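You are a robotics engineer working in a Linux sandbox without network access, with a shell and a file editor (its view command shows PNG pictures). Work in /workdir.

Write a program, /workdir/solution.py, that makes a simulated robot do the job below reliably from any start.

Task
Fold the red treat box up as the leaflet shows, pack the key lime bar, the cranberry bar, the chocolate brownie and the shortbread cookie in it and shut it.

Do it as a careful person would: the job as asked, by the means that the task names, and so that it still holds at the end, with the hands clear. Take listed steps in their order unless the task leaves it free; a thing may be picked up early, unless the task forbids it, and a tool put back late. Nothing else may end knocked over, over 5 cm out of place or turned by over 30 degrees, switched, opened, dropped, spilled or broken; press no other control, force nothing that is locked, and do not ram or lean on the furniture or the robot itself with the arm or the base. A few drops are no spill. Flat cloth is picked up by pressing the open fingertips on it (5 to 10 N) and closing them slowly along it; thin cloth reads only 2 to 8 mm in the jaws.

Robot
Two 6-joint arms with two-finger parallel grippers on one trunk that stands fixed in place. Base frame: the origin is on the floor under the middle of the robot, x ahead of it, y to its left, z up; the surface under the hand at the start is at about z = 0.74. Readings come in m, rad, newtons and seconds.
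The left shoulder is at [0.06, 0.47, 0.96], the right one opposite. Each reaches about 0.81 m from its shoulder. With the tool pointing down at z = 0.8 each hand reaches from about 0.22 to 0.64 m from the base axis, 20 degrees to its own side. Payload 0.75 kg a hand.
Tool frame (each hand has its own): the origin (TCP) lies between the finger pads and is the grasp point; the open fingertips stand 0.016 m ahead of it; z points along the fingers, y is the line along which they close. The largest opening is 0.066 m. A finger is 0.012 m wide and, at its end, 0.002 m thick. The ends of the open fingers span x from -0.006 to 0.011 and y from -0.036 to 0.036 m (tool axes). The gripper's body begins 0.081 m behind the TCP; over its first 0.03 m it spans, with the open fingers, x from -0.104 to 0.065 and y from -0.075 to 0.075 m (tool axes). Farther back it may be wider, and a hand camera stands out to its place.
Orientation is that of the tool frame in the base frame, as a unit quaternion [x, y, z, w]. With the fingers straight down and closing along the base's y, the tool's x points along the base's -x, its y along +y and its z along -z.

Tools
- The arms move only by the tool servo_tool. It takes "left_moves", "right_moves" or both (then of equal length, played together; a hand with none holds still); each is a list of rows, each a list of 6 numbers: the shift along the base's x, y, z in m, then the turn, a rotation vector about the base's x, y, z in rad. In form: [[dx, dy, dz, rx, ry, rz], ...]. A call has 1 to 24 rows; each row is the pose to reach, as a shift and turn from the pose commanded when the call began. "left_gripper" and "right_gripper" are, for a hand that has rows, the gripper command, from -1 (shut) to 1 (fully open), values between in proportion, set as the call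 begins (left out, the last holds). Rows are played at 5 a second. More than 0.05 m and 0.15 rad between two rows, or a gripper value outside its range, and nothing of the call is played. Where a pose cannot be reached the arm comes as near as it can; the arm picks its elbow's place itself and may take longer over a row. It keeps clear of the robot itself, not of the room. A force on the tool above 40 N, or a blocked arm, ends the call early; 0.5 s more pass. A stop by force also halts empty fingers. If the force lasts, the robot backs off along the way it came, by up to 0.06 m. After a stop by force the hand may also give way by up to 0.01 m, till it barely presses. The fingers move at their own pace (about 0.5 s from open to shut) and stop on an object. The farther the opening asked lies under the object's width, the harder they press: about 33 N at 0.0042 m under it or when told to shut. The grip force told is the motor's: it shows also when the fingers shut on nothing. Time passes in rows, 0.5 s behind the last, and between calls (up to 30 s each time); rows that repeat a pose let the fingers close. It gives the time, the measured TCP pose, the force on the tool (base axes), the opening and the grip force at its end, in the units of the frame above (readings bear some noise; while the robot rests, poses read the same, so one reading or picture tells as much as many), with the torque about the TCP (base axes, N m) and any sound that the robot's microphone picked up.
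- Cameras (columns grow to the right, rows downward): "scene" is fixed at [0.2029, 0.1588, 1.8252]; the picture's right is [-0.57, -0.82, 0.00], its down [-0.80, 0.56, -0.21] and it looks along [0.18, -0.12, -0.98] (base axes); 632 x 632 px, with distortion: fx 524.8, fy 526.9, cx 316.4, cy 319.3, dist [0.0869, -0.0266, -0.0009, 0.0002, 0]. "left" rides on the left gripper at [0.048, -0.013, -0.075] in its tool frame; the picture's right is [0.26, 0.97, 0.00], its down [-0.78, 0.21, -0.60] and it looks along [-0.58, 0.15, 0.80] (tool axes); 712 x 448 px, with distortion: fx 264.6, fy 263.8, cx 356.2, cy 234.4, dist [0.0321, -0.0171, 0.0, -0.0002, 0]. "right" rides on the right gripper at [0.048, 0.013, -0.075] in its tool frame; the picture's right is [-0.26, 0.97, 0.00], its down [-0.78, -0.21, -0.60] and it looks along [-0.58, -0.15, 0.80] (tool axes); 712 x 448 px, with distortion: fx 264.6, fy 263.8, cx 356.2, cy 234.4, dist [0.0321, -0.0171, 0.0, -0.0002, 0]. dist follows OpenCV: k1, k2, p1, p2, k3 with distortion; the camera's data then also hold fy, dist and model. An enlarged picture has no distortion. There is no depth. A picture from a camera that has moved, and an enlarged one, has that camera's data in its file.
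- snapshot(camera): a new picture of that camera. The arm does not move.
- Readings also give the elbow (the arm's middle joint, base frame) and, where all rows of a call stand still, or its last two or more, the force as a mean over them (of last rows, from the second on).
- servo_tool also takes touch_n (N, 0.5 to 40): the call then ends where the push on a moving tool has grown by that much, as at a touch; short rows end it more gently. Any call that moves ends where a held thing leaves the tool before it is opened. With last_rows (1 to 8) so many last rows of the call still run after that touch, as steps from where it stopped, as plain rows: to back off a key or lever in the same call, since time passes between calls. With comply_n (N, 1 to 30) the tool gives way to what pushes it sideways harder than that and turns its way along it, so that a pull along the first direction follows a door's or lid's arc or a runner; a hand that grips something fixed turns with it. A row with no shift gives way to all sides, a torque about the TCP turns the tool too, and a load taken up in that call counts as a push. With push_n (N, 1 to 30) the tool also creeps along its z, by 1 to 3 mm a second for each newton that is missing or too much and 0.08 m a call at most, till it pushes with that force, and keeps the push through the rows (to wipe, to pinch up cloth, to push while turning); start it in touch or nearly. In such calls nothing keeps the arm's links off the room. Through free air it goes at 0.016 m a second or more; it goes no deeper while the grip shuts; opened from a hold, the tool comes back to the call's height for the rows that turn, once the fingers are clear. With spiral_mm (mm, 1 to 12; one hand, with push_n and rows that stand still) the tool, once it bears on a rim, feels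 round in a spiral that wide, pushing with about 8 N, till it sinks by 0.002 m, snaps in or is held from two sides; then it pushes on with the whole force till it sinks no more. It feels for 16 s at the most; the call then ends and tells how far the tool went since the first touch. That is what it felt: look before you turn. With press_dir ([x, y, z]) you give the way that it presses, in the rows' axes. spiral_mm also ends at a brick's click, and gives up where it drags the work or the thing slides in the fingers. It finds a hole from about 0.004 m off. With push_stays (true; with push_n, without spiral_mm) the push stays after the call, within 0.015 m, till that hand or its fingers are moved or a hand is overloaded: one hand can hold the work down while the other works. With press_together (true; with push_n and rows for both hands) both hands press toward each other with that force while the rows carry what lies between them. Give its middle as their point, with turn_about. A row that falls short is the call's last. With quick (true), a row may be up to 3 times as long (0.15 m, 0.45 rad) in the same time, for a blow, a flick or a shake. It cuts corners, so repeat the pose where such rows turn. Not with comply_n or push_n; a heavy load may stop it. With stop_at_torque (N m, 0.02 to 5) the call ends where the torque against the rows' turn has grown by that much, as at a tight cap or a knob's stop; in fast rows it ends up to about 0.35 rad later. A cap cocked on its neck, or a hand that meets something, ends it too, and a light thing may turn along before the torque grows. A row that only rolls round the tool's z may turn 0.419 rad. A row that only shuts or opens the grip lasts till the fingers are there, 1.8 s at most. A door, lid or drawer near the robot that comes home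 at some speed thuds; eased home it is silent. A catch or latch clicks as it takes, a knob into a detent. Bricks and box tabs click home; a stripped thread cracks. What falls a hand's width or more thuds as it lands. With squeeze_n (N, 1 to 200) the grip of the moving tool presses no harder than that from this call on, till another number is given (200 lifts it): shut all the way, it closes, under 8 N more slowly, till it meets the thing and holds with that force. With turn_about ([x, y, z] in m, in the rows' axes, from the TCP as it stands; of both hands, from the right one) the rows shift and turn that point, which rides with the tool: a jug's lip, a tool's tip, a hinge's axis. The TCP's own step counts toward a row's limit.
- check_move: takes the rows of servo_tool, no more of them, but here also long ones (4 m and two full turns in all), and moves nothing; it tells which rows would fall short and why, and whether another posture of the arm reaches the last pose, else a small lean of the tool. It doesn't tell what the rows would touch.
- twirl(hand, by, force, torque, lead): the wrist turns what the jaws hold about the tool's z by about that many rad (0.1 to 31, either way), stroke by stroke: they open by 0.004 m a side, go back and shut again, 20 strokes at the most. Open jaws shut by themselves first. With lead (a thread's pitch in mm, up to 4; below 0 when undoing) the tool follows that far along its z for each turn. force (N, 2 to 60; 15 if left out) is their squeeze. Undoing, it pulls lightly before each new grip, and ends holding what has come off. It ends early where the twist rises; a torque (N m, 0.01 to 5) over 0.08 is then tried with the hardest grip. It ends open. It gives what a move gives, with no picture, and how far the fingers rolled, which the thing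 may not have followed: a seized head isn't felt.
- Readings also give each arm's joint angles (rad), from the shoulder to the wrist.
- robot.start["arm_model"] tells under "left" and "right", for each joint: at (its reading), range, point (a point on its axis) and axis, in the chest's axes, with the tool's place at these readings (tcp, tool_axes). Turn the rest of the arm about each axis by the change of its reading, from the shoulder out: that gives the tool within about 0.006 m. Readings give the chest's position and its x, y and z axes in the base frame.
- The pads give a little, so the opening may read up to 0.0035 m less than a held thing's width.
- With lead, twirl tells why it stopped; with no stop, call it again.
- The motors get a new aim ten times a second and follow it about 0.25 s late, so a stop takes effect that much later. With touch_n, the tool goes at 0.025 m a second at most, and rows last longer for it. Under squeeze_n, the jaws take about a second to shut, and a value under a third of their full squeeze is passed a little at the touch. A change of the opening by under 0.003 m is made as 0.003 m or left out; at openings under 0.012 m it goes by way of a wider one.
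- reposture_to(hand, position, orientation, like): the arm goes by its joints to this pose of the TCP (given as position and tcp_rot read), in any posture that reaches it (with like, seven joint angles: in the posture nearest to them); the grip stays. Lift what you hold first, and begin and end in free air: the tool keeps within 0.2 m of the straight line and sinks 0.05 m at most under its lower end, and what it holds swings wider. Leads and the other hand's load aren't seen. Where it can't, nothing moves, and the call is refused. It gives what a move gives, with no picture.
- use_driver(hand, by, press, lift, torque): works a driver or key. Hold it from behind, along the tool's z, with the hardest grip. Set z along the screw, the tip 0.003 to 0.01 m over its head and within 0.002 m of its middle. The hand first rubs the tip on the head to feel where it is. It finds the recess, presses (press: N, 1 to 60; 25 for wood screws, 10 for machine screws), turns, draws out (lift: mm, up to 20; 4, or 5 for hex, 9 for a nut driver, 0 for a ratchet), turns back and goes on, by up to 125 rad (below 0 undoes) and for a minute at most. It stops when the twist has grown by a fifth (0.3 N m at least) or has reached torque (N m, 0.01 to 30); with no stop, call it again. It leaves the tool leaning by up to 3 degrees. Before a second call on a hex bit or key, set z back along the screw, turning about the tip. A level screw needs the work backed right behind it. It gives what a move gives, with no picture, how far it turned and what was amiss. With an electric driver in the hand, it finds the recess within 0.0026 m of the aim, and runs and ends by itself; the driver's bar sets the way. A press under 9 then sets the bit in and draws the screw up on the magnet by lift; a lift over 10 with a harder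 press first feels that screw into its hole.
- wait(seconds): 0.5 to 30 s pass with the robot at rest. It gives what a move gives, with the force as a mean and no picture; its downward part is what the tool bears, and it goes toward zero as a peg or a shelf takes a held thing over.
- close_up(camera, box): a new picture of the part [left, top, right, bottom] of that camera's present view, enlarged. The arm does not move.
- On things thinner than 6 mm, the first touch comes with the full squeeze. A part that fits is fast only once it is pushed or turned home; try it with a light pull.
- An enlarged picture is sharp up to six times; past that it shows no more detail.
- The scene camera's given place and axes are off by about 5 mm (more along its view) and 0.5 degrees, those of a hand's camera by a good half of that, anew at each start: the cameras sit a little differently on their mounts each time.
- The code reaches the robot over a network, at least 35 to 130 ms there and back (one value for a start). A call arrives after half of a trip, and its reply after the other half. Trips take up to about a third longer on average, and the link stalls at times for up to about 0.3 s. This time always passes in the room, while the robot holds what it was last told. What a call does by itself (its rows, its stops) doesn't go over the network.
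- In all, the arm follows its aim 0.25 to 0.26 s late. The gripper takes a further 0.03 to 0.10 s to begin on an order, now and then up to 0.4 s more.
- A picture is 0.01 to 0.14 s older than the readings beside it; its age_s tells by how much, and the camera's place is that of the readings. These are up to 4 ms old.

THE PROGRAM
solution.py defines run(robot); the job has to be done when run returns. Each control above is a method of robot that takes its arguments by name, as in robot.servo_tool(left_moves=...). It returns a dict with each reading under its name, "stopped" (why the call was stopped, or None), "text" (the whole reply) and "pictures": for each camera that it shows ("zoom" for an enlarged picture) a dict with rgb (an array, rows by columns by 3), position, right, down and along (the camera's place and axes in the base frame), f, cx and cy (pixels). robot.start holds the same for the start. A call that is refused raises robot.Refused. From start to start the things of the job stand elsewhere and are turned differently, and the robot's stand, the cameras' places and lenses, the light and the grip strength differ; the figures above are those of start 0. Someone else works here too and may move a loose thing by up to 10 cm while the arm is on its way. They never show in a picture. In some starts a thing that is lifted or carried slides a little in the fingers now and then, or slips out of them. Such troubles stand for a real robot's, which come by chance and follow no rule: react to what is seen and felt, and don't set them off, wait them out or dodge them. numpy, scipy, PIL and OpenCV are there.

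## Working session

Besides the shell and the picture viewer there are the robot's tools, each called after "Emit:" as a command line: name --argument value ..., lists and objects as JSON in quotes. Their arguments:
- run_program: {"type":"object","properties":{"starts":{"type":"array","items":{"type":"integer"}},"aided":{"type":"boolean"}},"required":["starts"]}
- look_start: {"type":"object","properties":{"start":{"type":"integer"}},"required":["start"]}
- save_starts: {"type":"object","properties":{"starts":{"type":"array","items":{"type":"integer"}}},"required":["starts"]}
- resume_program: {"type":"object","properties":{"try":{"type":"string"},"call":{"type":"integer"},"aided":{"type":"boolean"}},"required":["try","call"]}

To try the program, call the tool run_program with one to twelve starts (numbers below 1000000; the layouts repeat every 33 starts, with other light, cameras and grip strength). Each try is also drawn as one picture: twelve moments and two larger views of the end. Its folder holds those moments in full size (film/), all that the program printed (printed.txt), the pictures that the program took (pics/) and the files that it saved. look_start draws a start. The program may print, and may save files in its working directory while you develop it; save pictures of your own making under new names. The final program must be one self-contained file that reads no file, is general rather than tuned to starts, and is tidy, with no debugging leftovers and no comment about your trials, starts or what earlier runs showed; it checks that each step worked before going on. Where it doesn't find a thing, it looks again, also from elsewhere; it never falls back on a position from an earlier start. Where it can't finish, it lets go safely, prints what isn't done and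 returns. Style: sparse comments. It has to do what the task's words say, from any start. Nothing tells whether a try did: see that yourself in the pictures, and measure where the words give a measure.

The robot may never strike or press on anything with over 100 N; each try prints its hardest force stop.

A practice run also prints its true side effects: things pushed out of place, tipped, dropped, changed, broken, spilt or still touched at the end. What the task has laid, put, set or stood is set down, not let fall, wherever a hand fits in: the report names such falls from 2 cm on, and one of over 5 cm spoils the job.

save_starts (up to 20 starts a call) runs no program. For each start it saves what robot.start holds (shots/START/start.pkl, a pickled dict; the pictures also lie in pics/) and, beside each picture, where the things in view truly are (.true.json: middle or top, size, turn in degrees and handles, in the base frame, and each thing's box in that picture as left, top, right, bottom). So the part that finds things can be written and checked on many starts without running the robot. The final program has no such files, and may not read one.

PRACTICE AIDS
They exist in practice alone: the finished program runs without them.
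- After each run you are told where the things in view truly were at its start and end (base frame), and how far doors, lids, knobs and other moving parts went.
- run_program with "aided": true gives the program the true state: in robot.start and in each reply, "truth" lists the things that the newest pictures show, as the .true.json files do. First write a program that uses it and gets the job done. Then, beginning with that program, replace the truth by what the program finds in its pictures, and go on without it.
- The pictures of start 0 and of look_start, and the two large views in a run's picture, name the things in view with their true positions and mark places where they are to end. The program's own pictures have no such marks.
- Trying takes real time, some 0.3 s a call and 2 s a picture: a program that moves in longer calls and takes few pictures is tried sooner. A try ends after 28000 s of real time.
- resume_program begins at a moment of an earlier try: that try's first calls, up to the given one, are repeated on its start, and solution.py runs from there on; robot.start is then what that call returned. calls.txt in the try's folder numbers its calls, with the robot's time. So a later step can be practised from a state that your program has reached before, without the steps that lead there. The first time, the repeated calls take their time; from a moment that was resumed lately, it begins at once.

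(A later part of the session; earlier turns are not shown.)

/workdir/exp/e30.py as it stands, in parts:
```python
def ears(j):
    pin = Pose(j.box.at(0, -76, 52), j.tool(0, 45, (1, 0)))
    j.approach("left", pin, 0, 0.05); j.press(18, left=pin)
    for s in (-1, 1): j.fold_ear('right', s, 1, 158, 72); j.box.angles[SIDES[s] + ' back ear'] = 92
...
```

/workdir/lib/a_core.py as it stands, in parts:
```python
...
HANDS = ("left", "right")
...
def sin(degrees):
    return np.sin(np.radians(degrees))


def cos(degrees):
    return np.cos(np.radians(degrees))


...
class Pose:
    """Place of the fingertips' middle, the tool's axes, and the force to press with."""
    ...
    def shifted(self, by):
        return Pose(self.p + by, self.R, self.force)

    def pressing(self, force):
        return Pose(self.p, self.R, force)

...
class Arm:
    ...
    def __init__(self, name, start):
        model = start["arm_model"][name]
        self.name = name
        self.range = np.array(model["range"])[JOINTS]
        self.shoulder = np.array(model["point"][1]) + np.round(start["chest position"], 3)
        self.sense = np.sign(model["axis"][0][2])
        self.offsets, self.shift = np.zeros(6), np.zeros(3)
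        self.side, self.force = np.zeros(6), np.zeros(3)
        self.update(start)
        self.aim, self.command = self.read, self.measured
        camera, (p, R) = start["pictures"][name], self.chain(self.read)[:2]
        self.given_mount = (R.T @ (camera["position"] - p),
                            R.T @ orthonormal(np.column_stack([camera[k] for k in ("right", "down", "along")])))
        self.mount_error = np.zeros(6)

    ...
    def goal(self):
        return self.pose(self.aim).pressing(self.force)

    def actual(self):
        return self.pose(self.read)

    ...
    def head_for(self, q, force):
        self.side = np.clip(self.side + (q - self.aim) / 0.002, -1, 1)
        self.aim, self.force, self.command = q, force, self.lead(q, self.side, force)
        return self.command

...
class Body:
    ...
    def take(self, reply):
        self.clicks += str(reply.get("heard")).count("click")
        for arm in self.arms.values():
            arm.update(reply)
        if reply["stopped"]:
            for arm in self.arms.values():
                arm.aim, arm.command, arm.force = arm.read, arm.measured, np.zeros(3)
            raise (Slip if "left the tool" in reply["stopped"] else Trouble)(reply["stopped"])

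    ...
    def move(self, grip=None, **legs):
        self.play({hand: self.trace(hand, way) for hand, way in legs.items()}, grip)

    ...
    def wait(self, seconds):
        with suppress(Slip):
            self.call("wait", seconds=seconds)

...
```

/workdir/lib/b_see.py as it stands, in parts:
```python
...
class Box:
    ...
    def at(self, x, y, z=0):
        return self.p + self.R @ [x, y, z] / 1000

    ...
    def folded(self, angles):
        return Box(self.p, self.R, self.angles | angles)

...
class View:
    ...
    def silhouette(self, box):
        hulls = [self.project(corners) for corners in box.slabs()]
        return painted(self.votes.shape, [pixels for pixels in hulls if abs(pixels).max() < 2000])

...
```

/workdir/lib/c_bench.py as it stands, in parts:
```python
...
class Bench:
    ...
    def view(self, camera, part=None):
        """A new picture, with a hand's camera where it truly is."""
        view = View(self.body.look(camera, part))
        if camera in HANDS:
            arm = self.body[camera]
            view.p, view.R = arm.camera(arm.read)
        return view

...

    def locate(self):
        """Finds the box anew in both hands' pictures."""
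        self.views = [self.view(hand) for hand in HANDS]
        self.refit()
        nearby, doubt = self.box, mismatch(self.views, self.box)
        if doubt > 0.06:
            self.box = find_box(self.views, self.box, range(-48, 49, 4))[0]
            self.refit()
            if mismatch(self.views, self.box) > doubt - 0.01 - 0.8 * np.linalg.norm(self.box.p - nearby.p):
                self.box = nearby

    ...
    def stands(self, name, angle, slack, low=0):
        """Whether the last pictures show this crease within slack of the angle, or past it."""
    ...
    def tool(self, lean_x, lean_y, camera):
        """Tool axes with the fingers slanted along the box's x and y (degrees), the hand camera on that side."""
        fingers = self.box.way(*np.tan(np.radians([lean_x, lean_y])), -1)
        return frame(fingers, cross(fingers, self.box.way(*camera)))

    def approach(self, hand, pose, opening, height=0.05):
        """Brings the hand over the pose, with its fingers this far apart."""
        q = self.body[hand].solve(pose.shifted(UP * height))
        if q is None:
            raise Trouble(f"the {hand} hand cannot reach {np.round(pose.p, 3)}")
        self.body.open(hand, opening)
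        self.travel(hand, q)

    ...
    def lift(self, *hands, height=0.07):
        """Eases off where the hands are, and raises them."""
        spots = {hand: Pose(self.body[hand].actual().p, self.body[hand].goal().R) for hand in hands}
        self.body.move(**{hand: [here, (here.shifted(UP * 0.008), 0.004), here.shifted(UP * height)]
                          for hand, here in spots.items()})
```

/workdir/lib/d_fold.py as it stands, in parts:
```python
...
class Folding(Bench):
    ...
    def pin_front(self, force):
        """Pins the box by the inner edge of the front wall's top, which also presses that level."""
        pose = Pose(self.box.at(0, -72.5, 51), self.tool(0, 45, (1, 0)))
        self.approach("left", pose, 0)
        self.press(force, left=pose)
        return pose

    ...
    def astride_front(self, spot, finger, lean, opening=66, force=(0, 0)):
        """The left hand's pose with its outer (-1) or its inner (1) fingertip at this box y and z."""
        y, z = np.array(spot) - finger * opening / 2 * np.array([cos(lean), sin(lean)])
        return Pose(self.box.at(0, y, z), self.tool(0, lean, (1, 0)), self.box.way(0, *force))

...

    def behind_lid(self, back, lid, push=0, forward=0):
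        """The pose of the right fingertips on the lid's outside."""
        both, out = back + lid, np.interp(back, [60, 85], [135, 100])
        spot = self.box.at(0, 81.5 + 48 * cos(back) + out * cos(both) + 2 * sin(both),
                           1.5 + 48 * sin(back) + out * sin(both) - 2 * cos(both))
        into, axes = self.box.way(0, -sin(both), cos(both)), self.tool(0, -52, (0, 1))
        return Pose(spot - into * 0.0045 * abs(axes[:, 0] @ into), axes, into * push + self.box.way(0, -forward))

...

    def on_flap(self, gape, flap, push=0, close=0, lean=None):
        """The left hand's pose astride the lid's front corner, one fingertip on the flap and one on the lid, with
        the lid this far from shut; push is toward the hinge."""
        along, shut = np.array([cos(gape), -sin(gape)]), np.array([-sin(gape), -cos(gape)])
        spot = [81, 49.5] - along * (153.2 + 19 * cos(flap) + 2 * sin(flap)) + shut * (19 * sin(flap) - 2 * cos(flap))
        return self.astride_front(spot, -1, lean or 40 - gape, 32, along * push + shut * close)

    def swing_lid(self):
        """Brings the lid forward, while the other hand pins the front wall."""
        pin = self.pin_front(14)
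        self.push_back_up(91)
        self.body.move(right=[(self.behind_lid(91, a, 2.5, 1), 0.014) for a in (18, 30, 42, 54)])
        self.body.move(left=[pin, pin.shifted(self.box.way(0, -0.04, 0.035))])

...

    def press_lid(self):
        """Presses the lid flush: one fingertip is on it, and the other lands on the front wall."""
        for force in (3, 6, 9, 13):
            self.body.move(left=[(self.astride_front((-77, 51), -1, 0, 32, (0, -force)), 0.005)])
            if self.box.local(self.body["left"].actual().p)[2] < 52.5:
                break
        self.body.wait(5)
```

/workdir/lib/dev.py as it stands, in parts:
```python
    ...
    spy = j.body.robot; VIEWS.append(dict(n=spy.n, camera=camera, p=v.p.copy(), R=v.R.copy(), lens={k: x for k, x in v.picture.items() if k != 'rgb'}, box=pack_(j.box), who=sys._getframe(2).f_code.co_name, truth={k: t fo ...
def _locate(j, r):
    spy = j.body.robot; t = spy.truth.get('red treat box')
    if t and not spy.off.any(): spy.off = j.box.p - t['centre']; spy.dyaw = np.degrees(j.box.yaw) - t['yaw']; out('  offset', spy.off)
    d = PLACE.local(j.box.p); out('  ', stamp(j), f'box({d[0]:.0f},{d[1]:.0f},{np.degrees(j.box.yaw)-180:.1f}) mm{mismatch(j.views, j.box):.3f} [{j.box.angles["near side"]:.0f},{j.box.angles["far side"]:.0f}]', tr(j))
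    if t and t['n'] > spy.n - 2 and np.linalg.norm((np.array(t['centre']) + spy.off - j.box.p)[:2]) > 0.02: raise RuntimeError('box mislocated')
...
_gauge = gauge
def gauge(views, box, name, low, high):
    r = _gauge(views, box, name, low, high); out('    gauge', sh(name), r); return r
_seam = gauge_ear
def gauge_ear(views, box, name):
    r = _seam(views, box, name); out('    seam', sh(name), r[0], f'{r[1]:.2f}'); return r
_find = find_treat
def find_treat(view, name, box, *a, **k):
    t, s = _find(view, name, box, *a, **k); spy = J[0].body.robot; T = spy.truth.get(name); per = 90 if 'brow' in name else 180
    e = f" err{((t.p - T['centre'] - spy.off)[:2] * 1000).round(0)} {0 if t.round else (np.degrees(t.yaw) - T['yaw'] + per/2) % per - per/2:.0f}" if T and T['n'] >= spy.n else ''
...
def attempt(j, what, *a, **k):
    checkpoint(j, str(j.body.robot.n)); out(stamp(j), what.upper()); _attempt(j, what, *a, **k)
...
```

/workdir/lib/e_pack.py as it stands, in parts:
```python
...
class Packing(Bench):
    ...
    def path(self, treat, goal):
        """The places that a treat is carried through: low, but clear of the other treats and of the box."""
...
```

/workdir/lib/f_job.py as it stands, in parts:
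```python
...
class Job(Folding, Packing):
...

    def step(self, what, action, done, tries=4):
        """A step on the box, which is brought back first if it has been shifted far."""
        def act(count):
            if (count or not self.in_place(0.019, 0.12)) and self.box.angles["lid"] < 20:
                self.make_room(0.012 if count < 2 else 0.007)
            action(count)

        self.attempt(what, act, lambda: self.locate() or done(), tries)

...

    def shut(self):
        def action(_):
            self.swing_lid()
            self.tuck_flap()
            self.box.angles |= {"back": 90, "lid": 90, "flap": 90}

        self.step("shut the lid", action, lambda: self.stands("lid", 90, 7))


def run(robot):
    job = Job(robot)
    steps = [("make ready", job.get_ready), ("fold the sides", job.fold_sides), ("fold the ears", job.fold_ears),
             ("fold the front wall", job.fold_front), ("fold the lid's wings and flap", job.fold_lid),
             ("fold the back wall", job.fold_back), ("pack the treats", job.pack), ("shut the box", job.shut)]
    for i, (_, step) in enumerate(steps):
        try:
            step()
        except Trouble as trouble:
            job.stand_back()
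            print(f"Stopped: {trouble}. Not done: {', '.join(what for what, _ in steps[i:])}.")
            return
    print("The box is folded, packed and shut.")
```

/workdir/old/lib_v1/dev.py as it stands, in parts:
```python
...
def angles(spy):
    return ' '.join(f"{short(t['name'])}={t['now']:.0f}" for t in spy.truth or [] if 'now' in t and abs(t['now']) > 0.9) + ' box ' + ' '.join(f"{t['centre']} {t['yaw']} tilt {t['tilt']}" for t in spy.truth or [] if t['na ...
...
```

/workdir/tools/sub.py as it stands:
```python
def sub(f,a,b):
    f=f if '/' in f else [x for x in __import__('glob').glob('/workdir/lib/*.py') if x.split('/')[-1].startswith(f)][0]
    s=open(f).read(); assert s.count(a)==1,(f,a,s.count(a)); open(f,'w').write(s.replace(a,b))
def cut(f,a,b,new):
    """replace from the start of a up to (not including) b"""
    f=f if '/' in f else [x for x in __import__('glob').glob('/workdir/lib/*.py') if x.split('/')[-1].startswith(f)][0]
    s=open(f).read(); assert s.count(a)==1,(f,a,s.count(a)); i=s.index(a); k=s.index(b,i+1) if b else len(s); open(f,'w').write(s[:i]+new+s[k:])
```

```bash
cd /workdir && cp -r lib old/lib_062 && python3 - <<'EOF'
import sys; sys.path.insert(0,'tools')
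from sub import *
sub('a_','''                arm.aim, arm.command, arm.force = arm.read, arm.measured, np.zeros(3)
''','''                # A stopped arm lets go of its force, but is still held up where it is.
                arm.aim, arm.side = arm.read, np.zeros(6)
                arm.head_for(arm.read, np.zeros(3))
''')
sub('a_','''        self.aim, self.command = self.read, self.measured
''','''        self.aim = self.read
        self.head_for(self.read, self.force)
''') if False else None
cut('d_','    def behind_lid(','    def on_flap(','''    def behind_lid(self, back, lid, push=0, forward=0, out=None):
        """The pose of the right fingertips on the lid's outside, this far out from its crease (mm)."""
        both, out = back + lid, out or np.interp(back, [60, 85], [135, 100])
        spot = self.box.at(0, 81.5 + 48 * cos(back) + out * cos(both) + 2 * sin(both),
                           1.5 + 48 * sin(back) + out * sin(both) - 2 * cos(both))
        into, axes = self.box.way(0, -sin(both), cos(both)), self.tool(0, -52, (0, 1))
        return Pose(spot - into * 0.0045 * abs(axes[:, 0] @ into), axes, into * push + self.box.way(0, -forward))

    def push_back_up(self, angle, lid=0, push=1.5, out=None):
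        """Pushes the back wall up to this angle from behind the lid."""
        now = min(self.box.angles["back"], 50)
        start = self.behind_lid(now - 10, lid, out=out)
        self.approach("right", start.shifted(self.box.way(0, 0.05)), 0, 0.06)
        self.body.move(right=[start.shifted(self.box.way(0, 0.05)), start, *[
            (self.behind_lid(a, lid + 5, push, 0, out), 0.018) for a in np.linspace(now - 3, angle, 11)]])

    def raise_back(self):
        self.push_back_up(93)
        self.body.wait(5)
        self.body.move(right=[*[(self.behind_lid(a, 0), 0.025) for a in np.linspace(85, 40, 6)],
                              self.behind_lid(40, 0).shifted(self.box.way(0, 0.06))])

''')
cut('d_','    def swing_lid(','    def press_lid(','''    def behind_back(self, gap=0, up=0):
        """The pose of the right fingertips behind the upright back wall (mm)."""
        return Pose(self.box.at(0, 84.5 + gap, 41 + up), self.tool(0, -52, (0, 1)))

    def swing_lid(self):
        """Brings the lid forward while the left hand pins the front wall; that hand then takes it by its corner."""
        pin, lid = self.pin_front(14), self.box.angles["lid"]
        if lid < 15:
            self.push_back_up(91)
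            way = [self.behind_lid(91, a, 2.5, 1) for a in (18, 30, 42, 54)]
        else:
            # A lid that has been bent before would give first, and its wings would jam on the back ears.
            self.push_back_up(91, lid, 4, 12)
            way = [self.behind_lid(91, 54, push, 1, out) for push, out in ((4.5, 25), (3.5, 50), (2.5, 100))]
        self.body.move(right=[(pose, 0.014) for pose in way])
        self.body.move(left=[pin, pin.shifted(self.box.way(0, -0.04, 0.035))])
        first = self.on_flap(37, 65, lean=45)
        self.body.move({"left": 0.032}, left=[
            first.shifted(self.box.way(0, -0.045, 0.025)), first.shifted(self.box.way(0, -0.006, 0.012)),
            (first, 0.005), (self.on_flap(33, 70, 1, 1.2, 45), 0.005)])
        self.body.move(right=[self.behind_lid(88, 35), self.behind_back(23, 50), self.behind_back(15),
                              (self.behind_back(3), 0.004)])

    def catch_lid(self, gape):
        """Takes a lid that stands ajar by its corner, with the right hand behind the back wall."""
        first = self.on_flap(gape + 1, 80)
        self.approach("right", self.behind_back(25), 0, 0.06)
        self.body.move(right=[self.behind_back(25), (self.behind_back(3), 0.004)])
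        self.approach("left", first.shifted(self.box.way(0, -0.008)), 0.032, 0.04)
        self.body.move(left=[first.shifted(self.box.way(0, -0.008, 0.012)), (first, 0.005)])

    def tuck_flap(self, widest):
        """One hand backs the box while the other bends the flap in and lowers it behind the front wall."""
        for force in (8, 11, 14):
            self.body.move(left=[(self.on_flap(widest, 70, 1, 1.2), 0.005)])
            steps = np.repeat([(31, 80, 0.5), (28, 92, 0.75), (24, 102, 1), (20, 106, 1), (16, 106, 1), (13, 106, 1),
                               (10, 106, 1), (10, 106, 1), (10, 100, 0.5), (9, 96, 0), (9, 92, 0)], 2, 0)
            steps = np.minimum(steps * [1, 1, force], [widest, 180, force])
            self.body.move(left=[(self.on_flap(gape, flap, push, 0.8), 0.1) for gape, flap, push in steps],
                           right=[(self.behind_back().pressing(self.box.way(0, -push * cos(gape))), 0.1)
                                  for gape, _, push in steps])
            # A flap that has stayed outside the front wall keeps the hand back.
            if force == 14 or (self.body["left"].goal().p - self.body["left"].actual().p) @ self.box.way(0, 1) < 0.005:
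                break
            self.body.move(left=[(self.on_flap(gape, 65, 0, 0.8), 0.008) for gape in np.linspace(12, widest, 3)])
        self.body.move(left=[(self.astride_front((y, 71), 1, lean, 32, (0, -1.5)), 0.008)
                             for y, lean in ((-47, 25), (-50, 0))])
        self.press_lid()
        self.body.move(right=[self.behind_back(30, 10)])
        self.lift("left")
        self.body.move(right=[self.behind_back(80, 80)])

''')
cut('f_','    def shut(self):','def run(robot)','''    def shut(self):
        def action(_):
            gape = 180 - self.box.angles["back"] - self.box.angles["lid"]
            if gape < 25:
                self.catch_lid(gape)
            else:
                self.swing_lid()
            self.tuck_flap(min(max(gape, 12), 32))

        sprung = [{"back": 49, "lid": lid, "flap": 68} for lid in range(0, 65, 8)]
        self.step("shut the lid", action, lambda: self.box.angles["lid"] == 90 and self.stands("lid", 90, 7), 5,
                  [dict.fromkeys(("back", "lid", "flap"), 90), *sprung])


''')
sub('f_','''    def step(self, what, action, done, tries=4):
''','''    def step(self, what, action, done, tries=4, outcomes=()):
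''')
sub('f_','''self.attempt(what, act, lambda: self.locate() or done(), tries)''','''self.attempt(what, act, lambda: self.locate(outcomes) or done(), tries)''')
sub('f_','''and self.box.angles["lid"] < 20:''','''and self.box.angles["lid"] < 60:''')
sub('c_','''    def locate(self):
        """Finds the box anew in both hands' pictures."""
        self.views = [self.view(hand) for hand in HANDS]
''','''    def locate(self, outcomes=()):
        """Finds the box anew in both hands' pictures, with those of these sets of angles that fit best."""
        self.views = [self.view(hand) for hand in HANDS]
        self.box = max(map(self.box.folded, outcomes), key=lambda box: cover(self.views, box), default=self.box)
''')
sub('b_s','''def gauge(views, box, name, low, high):
    """The angle of this crease that fits the views best; the present one where they cannot tell."""
    def fit(angle):
        trial = box.folded({name: angle})
        return sum((view.silhouette(trial) * view.votes).sum() for view in views) - abs(angle - box.angles[name]) * 0.6

    return max(range(low, high + 1, 3), key=fit)
''','''def cover(views, box):
    """The pixels within the box's silhouette that show card, less those that show something else."""
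    return sum((view.silhouette(box) * view.votes).sum() for view in views)


def gauge(views, box, name, low, high):
    """The angle of this crease that fits the views best; the present one where they cannot tell."""
    return max(range(low, high + 1, 3),
               key=lambda angle: cover(views, box.folded({name: angle})) - abs(angle - box.angles[name]) * 0.6)
''')
sub('dev','def _locate(j, r):','def _locate(j, r, *a):')
EOF
cat runs/062_start23/pics/008_left.json | head -40; ls runs/062_start23/pics/*.png | head -40 | xargs -n1 basename | tr '\n' ' '; cat tools/smoke.py
```

```text
000_left.png 000_right.png 000_scene.png 001_scene.png 002_zoom.png 007_scene.png 008_zoom.png 010_left.png 013_left.png 017_left.png 020_left.png 022_left.png 024_left.png 027_left.png 029_left.png 032_left.png 034_left.png 036_right.png 039_right.png 041_right.png 046_right.png 051_right.png 053_right.png 055_right.png 058_right.png 060_right.png 063_right.png 065_left.png 066_right.png 068_left.png 071_left.png 074_right.png 091_left.png 092_right.png 106_left.png 107_right.png 123_left.png 124_right.png 138_left.png 139_right.png # runs solution.py against a fake robot that returns the start's pictures, to catch plain errors
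import pickle,os,runpy,numpy as np,sys
os.chdir('/tmp'); G=runpy.run_path('/workdir/solution.py'); st=pickle.load(open('/workdir/shots/12/start.pkl','rb'))
class F:
    Refused=KeyError; start=st; n=0
    def __getattr__(s,name):
        def call(**k):
            s.n+=1
            if s.n>int(sys.argv[1]): raise SystemExit('enough')
            return dict(st,stopped=None,pictures=dict(st['pictures'],zoom=st['pictures']['scene']))
        return call
G['run'](F())cat: runs/062_start23/pics/008_left.json: No such file or directory
```

Emit:
save_starts --starts '[20,21,22,23,24,25,26,27,28,29,62,95]'

```text
shots/20: start.pkl, pics/000_scene.true.json, pics/000_right.true.json, pics/000_left.true.json
shots/21: start.pkl, pics/000_scene.true.json, pics/000_right.true.json, pics/000_left.true.json
shots/22: start.pkl, pics/000_scene.true.json, pics/000_right.true.json, pics/000_left.true.json
shots/23: start.pkl, pics/000_scene.true.json, pics/000_right.true.json, pics/000_left.true.json
shots/24: start.pkl, pics/000_scene.true.json, pics/000_right.true.json, pics/000_left.true.json
shots/25: start.pkl, pics/000_scene.true.json, pics/000_right.true.json, pics/000_left.true.json
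shots/26: start.pkl, pics/000_scene.true.json, pics/000_right.true.json, pics/000_left.true.json
shots/27: start.pkl, pics/000_scene.true.json, pics/000_right.true.json, pics/000_left.true.json
shots/28: start.pkl, pics/000_scene.true.json, pics/000_right.true.json, pics/000_left.true.json
shots/29: start.pkl, pics/000_scene.true.json, pics/000_right.true.json, pics/000_left.true.json
shots/62: start.pkl, pics/000_scene.true.json, pics/000_right.true.json, pics/000_left.true.json
shots/95: start.pkl, pics/000_scene.true.json, pics/000_right.true.json, pics/000_left.true.json
```

```bash
cd /workdir && ls && wc -l lib/*.py solution.py && cat mk
```

```text
__pycache__
exp
lib
mk
old
pics
runs
shots
solution.py
start0
tools
view
   331 lib/a_core.py
   330 lib/b_see.py
   103 lib/b_treat.py
   231 lib/c_bench.py
   360 lib/d_fold.py
   131 lib/dev.py
   261 lib/e_pack.py
   181 lib/f_job.py
    24 lib/k0.py
  1769 solution.py
  3721 total
#!/bin/bash
# ./mk            final build;  ./mk exp/X.py   build with dev hooks
F="lib/a_core.py lib/b_see.py lib/b_treat.py lib/c_bench.py lib/d_fold.py lib/e_pack.py lib/f_job.py"
if [ $# = 0 ]; then cat $F > solution.py; else cat $F lib/dev.py "$@" > solution.py; fi
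python3 -m pyflakes solution.py 2>/dev/null | head; python3 -m py_compile solution.py
```

```bash
cd /workdir && cat lib/a_core.py
```

```text
"""Folds the red treat box, packs the four treats in it and shuts it."""
import re
from collections import namedtuple
from contextlib import suppress
from functools import cached_property
from itertools import product

import cv2
import numpy as np
from scipy.optimize import least_squares
from scipy.spatial.transform import Rotation

UP = np.array([0.0, 0.0, 1.0])
HANDS = ("left", "right")


class Trouble(Exception):
    """A step cannot be done."""


class Slip(Trouble):
    """What the fingers held has left them."""


class Refusal(Trouble):
    """The robot would not make a move."""


def sin(degrees):
    return np.sin(np.radians(degrees))


def cos(degrees):
    return np.cos(np.radians(degrees))


def unit(v):
    v = np.asarray(v, float)
    return v / np.linalg.norm(v)


def cross(a, b):
    return np.array([a[1] * b[2] - a[2] * b[1], a[2] * b[0] - a[0] * b[2], a[0] * b[1] - a[1] * b[0]])


def rot(v):
    return cv2.Rodrigues(np.asarray(v, float))[0]


def rotvec(R):
    w = np.array([R[2, 1] - R[1, 2], R[0, 2] - R[2, 0], R[1, 0] - R[0, 1]]) / 2
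    sine, cosine = np.linalg.norm(w), (np.trace(R) - 1) / 2
    if cosine < -0.9:
        return Rotation.from_matrix(R).as_rotvec()
    return w * (np.arctan2(sine, cosine) / sine if sine > 1e-9 else 1.0)


def orthonormal(M):
    U, _, V = np.linalg.svd(M)
    return U @ V


def frame(z, y):
    """Tool axes with the fingers along z, closing as nearly along y as can be."""
    z = unit(z)
    y = unit(np.asarray(y, float) - z * np.dot(y, z))
    return np.column_stack([cross(y, z), y, z])


# ---------------------------------------------------------------- arms

TIP = np.array([0.004, 0.0, 0.0165])
# The outermost corners of the hand and its wrist, from the fingertips.
HAND = np.array([[x, s * y, z] for s in (1, -1) for x, y, z in (
    (-0.114, 0.023, -0.108), (-0.114, 0.023, -0.153), (-0.02, 0.076, -0.087), (0.018, 0.076, -0.087),
    (0, 0.076, -0.114), (0.06, 0.025, -0.088), (0.06, 0.025, -0.108), (-0.032, 0.035, -0.23), (0.032, 0.035, -0.23),
    (0, 0.06, -0.05))])
JOINTS = [0, 1, 3, 4, 5, 6]
# Joint servos: stiffness, sag under the arm's weight, and the dead band of their friction.
STIFFNESS = np.array([120.0, 265.0, 227.0, 40.0, 120.0, 10.4])
SAG = np.array([[0, 3.46, -2.65, -0.9, -2.3, 0], [0, 2.2, 4.22, 6.2, 13.4, 0]]) / 1000
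BAND = np.array([[5.8, 3.35, 10.7, 5.2, 3.3, 7.4], [0, 1.48, -0.4, 4.0, -1.5, 0]]) / 1000


class Pose:
    """Place of the fingertips' middle, the tool's axes, and the force to press with."""

    def __init__(self, p, R, force=(0, 0, 0)):
        self.p, self.R, self.force = np.array(p, float), R, np.array(force, float)

    def shifted(self, by):
        return Pose(self.p + by, self.R, self.force)

    def pressing(self, force):
        return Pose(self.p, self.R, force)

    def toward(self, other, part):
        return Pose(self.p + (other.p - self.p) * part, rot(rotvec(other.R @ self.R.T) * part) @ self.R,
                    self.force + (other.force - self.force) * part)


class Arm:
    """Kinematics of one arm. True angles are the motors' readings plus `offsets`."""

    UPPER, CRANK, FORE, TOOL = 0.30586, 0.19611, 0.3, 0.1997

    def __init__(self, name, start):
        model = start["arm_model"][name]
        self.name = name
        self.range = np.array(model["range"])[JOINTS]
        self.shoulder = np.array(model["point"][1]) + np.round(start["chest position"], 3)
        self.sense = np.sign(model["axis"][0][2])
        self.offsets, self.shift = np.zeros(6), np.zeros(3)
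        self.side, self.force = np.zeros(6), np.zeros(3)
        self.update(start)
        self.aim, self.command = self.read, self.measured
        camera, (p, R) = start["pictures"][name], self.chain(self.read)[:2]
        self.given_mount = (R.T @ (camera["position"] - p),
                            R.T @ orthonormal(np.column_stack([camera[k] for k in ("right", "down", "along")])))
        self.mount_error = np.zeros(6)

    def chain(self, q):
        """TCP place and axes, and each joint's axis and a point on it."""
        waist = rot(UP * self.sense * q[0])
        fore = waist @ rot([0, q[1] + q[2], 0])
        rolled = fore @ rot(UP * self.sense * q[3])
        R = rolled @ rot([0, q[4], 0]) @ rot(UP * self.sense * q[5])
        elbow = self.shoulder + waist @ [np.sin(q[1] + self.CRANK), 0, np.cos(q[1] + self.CRANK)] * self.UPPER
        wrist = elbow + fore[:, 2] * self.FORE
        axes = np.array([UP * self.sense, waist[:, 1], waist[:, 1], fore[:, 2] * self.sense, rolled[:, 1],
                         R[:, 2] * self.sense])
        return wrist + R[:, 2] * self.TOOL, R, axes, np.array([self.shoulder] * 2 + [elbow] + [wrist] * 3)

    def pose(self, read):
        """True pose of the fingertips at these motor angles."""
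        p, R = self.chain(read + self.offsets)[:2]
        return Pose(p + self.shift + R @ TIP, R)

    def corners(self, read):
        """Points on the outside of the hand, and along the forearm's left side."""
        p, R, _, points = self.chain(read + self.offsets)
        return np.vstack([p + (HAND + TIP) @ R.T, np.linspace(points[2], points[3], 12) + [0, 0.03, 0]]) + self.shift

    def camera(self, read):
        """True place and axes of the hand's camera at these motor angles."""
        p, R = self.chain(read + self.offsets)[:2]
        return (p + self.shift + R @ (self.given_mount[0] + self.mount_error[:3]),
                R @ rot(self.mount_error[3:]) @ self.given_mount[1])

    def calibrate(self, sightings):
        """Fits the arm's errors to sightings: motor angles, camera place, axes and their covariance."""
        prior = np.repeat([0.05, 0.015, 0.0035, 0.005], [6, 3, 3, 3])
        noise = np.diag(np.repeat([0.0005, 0.003], 3) ** 2)
        whiten = [np.linalg.inv(np.linalg.cholesky(s[3] + noise)) for s in sightings]

        def misfits(x):
            self.offsets, self.shift, self.mount_error = x[:6], x[6:9], x[9:]
            rows = []
            for (read, p, R, _), W in zip(sightings, whiten):
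                place, axes = self.camera(read)
                rows.append(W @ np.r_[place - p, rotvec(axes @ R.T)])
            return np.r_[np.ravel(rows), x / prior]

        x = least_squares(misfits, np.r_[self.offsets, self.shift, self.mount_error], x_scale=prior).x
        x = least_squares(misfits, x, x_scale=prior, loss="cauchy", f_scale=2).x
        return np.linalg.norm(misfits(x)[:-15].reshape(-1, 6), axis=1)

    def solve(self, pose, near=None):
        """Motor angles for a true pose, next to `near` or with the forearm least twisted; None if out of reach."""
        wrist = pose.p - pose.R @ (TIP + UP * self.TOOL) - self.shift - self.shoulder
        cosine = (wrist @ wrist - self.UPPER ** 2 - self.FORE ** 2) / (2 * self.UPPER * self.FORE)
        if abs(cosine) > 0.995:
            return None
        bend, heading = np.arccos(cosine), np.arctan2(wrist[1], wrist[0])
        upper = np.arctan2(np.hypot(*wrist[:2]), wrist[2]) - np.arctan2(
            self.FORE * np.sin(bend), self.UPPER + self.FORE * cosine)
        M = rot([0, -upper - bend, 0]) @ rot(-UP * heading) @ pose.R
        options = [np.array([heading * self.sense, upper - self.CRANK, bend + self.CRANK,
                             np.arctan2(s * M[1, 2], s * M[0, 2]) * self.sense, s * np.arccos(min(M[2, 2], 1.0)),
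                             np.arctan2(s * M[2, 1], -s * M[2, 0]) * self.sense]) - self.offsets for s in (1, -1)]
        options = [q for q in options if np.all(q > self.range[:, 0] + 0.05) and np.all(q < self.range[:, 1] - 0.05)
                   and (near is None or abs(q - near).max() < 0.9)]
        return min(options, key=lambda q: abs(q[3]) + 0.3 * abs(q[5]), default=None)

    def goal(self):
        return self.pose(self.aim).pressing(self.force)

    def actual(self):
        return self.pose(self.read)

    def weight(self, q):
        """Torque of the arm's own weight on each joint."""
        p, R, axes, points = self.chain(q)
        masses = ((1, (points[1] + points[2]) / 2, 0.8), (2, (points[2] + points[4]) / 2, 0.75),
                  (5, p - R @ [0.01, 0, 0.11], 0.8))
        torque = np.zeros(6)
        for last, centre, mass in masses:
            torque[:last + 1] += (np.cross(axes, centre - points) @ UP)[:last + 1] * -9.81 * mass
        return torque

    def lead(self, q, side, force):
        """The TCP pose to command so that the soft joints come to rest at q, pressing with force."""
        weight = self.weight(q)
        p, R, axes, points = self.chain(q)
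        load = np.cross(axes, p + R @ TIP - points) @ force
        aim = q - SAG[0] - SAG[1] * weight + side * (BAND[0] + BAND[1] * abs(weight)) + load / STIFFNESS
        return self.chain(np.clip(aim, self.range[:, 0] + 0.005, self.range[:, 1] - 0.005))[:2]

    def head_for(self, q, force):
        self.side = np.clip(self.side + (q - self.aim) / 0.002, -1, 1)
        self.aim, self.force, self.command = q, force, self.lead(q, self.side, force)
        return self.command

    def update(self, reply):
        self.opening = reply[self.name + "_gripper_width"]
        self.felt = np.array(reply[self.name + "_force"])
        self.measured = (np.array(reply[self.name + "_position"]),
                         Rotation.from_quat(reply[self.name + "_tcp_rot"]).as_matrix())
        coarse = np.array(reply[self.name + "_joint angles"])[JOINTS]
        # The position reads finer than the angles do.
        p, _, axes, points = self.chain(coarse)
        self.read = coarse + np.linalg.pinv(np.cross(axes, p - points).T, 1e-3) @ (self.measured[0] - p)


class Body:
    """Moves both arms along true poses, making up for sag and friction."""

    def __init__(self, robot):
        self.robot = robot
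        self.arms = {hand: Arm(hand, robot.start) for hand in HANDS}
        self.clicks = 0

    def __getitem__(self, hand):
        return self.arms[hand]

    def take(self, reply):
        self.clicks += str(reply.get("heard")).count("click")
        for arm in self.arms.values():
            arm.update(reply)
        if reply["stopped"]:
            for arm in self.arms.values():
                # A stopped arm lets go of its force, but is still held up where it is.
                arm.aim, arm.side = arm.read, np.zeros(6)
                arm.head_for(arm.read, np.zeros(3))
            raise (Slip if "left the tool" in reply["stopped"] else Trouble)(reply["stopped"])

    def call(self, control, **arguments):
        try:
            self.take(getattr(self.robot, control)(**arguments))
        except self.robot.Refused as refusal:
            raise Refusal(refusal) from None

    def anchor(self, hand, q):
        """Goes to q by the joints, after which the commanded pose is known exactly."""
        arm = self[hand]
        side = np.where(abs(q - arm.read) > 0.02, np.sign(q - arm.read), arm.side)
        p, R = arm.lead(q, side, np.zeros(3))
        self.call("reposture_to", hand=hand, position=p.tolist(), like=np.insert(q, 2, 0).tolist(),
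                  orientation=Rotation.from_matrix(R).as_quat().tolist())
        arm.aim, arm.command, arm.side, arm.force = q, (p, R), side, np.zeros(3)

    def trace(self, hand, legs, start=None):
        """Rows (angles, force) for straight legs, each a Pose or (Pose, metres a row)."""
        arm = self[hand]
        q, force = (arm.aim, arm.force) if start is None else start
        here, rows = arm.pose(q).pressing(force), []
        for leg in legs:
            to, step = leg if isinstance(leg, tuple) else (leg, 0.035)
            count = max(1, int(np.ceil(max(np.linalg.norm(to.p - here.p) / step,
                                           np.linalg.norm(rotvec(to.R @ here.R.T)) / min(0.12, step * 15),
                                           np.linalg.norm(to.force - here.force) / 6) - 0.01)))
            for i in range(1, count + 1):
                pose = here.toward(to, i / count)
                q = arm.solve(pose, q)
                if q is None:
                    raise Trouble(f"the {hand} hand cannot reach {np.round(pose.p, 3)}")
                rows.append((q, pose.force))
            here = to
        return rows

    def open(self, hand, opening):
        if abs(self[hand].opening - opening) > 0.002:
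            self.play({}, {hand: opening}, squeeze_n=200)

    def grip(self, hand, opening, force, rows=5):
        self.play({hand: [(self[hand].aim, self[hand].force)] * rows}, {hand: opening}, squeeze_n=force)

    def move(self, grip=None, **legs):
        self.play({hand: self.trace(hand, way) for hand, way in legs.items()}, grip)

    def play(self, rows, grip=None, holding=False, **options):
        """Plays rows of one or both arms; the shorter list waits at its end.
        Card that slides from between the fingers ends the move only if they are holding it."""
        rows = dict(rows)
        for hand in grip or {}:
            options[hand + "_gripper"] = float(np.clip(grip[hand] / 0.033 - 1, -1, 1))
            rows.setdefault(hand, [(self[hand].aim, self[hand].force)])
        pressing = {hand: [(arm.aim, arm.force * part) for part in (0.4, 0.7, 1)]
                    for hand, arm in self.arms.items() if arm.force.any()}
        commands, numbers, origins = [], [], {hand: self[hand].command for hand in rows}
        for i in range(max(len(way) for way in rows.values())):
            ends = {hand: (self[hand].command, self[hand].head_for(*way[min(i, len(way) - 1)]))
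                    for hand, way in rows.items()}
            count = 1 + int(max(max(np.linalg.norm(b[0] - a[0]) / 0.049, np.linalg.norm(rotvec(b[1] @ a[1].T)) / 0.145)
                                for a, b in ends.values()))
            numbers += [i] * count
            commands += [{hand: (a[0] + (b[0] - a[0]) * part, rot(rotvec(b[1] @ a[1].T) * part) @ a[1])
                          for hand, (a, b) in ends.items()} for part in np.arange(1, count + 1) / count]
        for first in range(0, len(commands), 24):
            batch = commands[first:first + 24]
            moves = {hand + "_moves": [np.r_[row[hand][0] - p, rotvec(row[hand][1] @ R.T)].tolist() for row in batch]
                     for hand, (p, R) in origins.items()}
            origins = batch[-1]
            try:
                self.call("servo_tool", **moves, **({} if first else options))
            except Slip as slip:
                if holding:
                    raise
                row = re.search(r"row (\d+)", str(slip))
                reached = numbers[first + min(int(row[1]) if row else len(batch), len(batch)) - 1]
                rest = {hand: way[min(reached, len(way) - 1):] for hand, way in rows.items()}
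                return self.play(pressing | rest, **options)

    def wait(self, seconds):
        with suppress(Slip):
            self.call("wait", seconds=seconds)

    def look(self, camera, box=None):
        if box is None:
            return self.robot.snapshot(camera=camera)["pictures"][camera]
        return self.robot.close_up(camera=camera, box=[int(v) for v in box])["pictures"]["zoom"]
```

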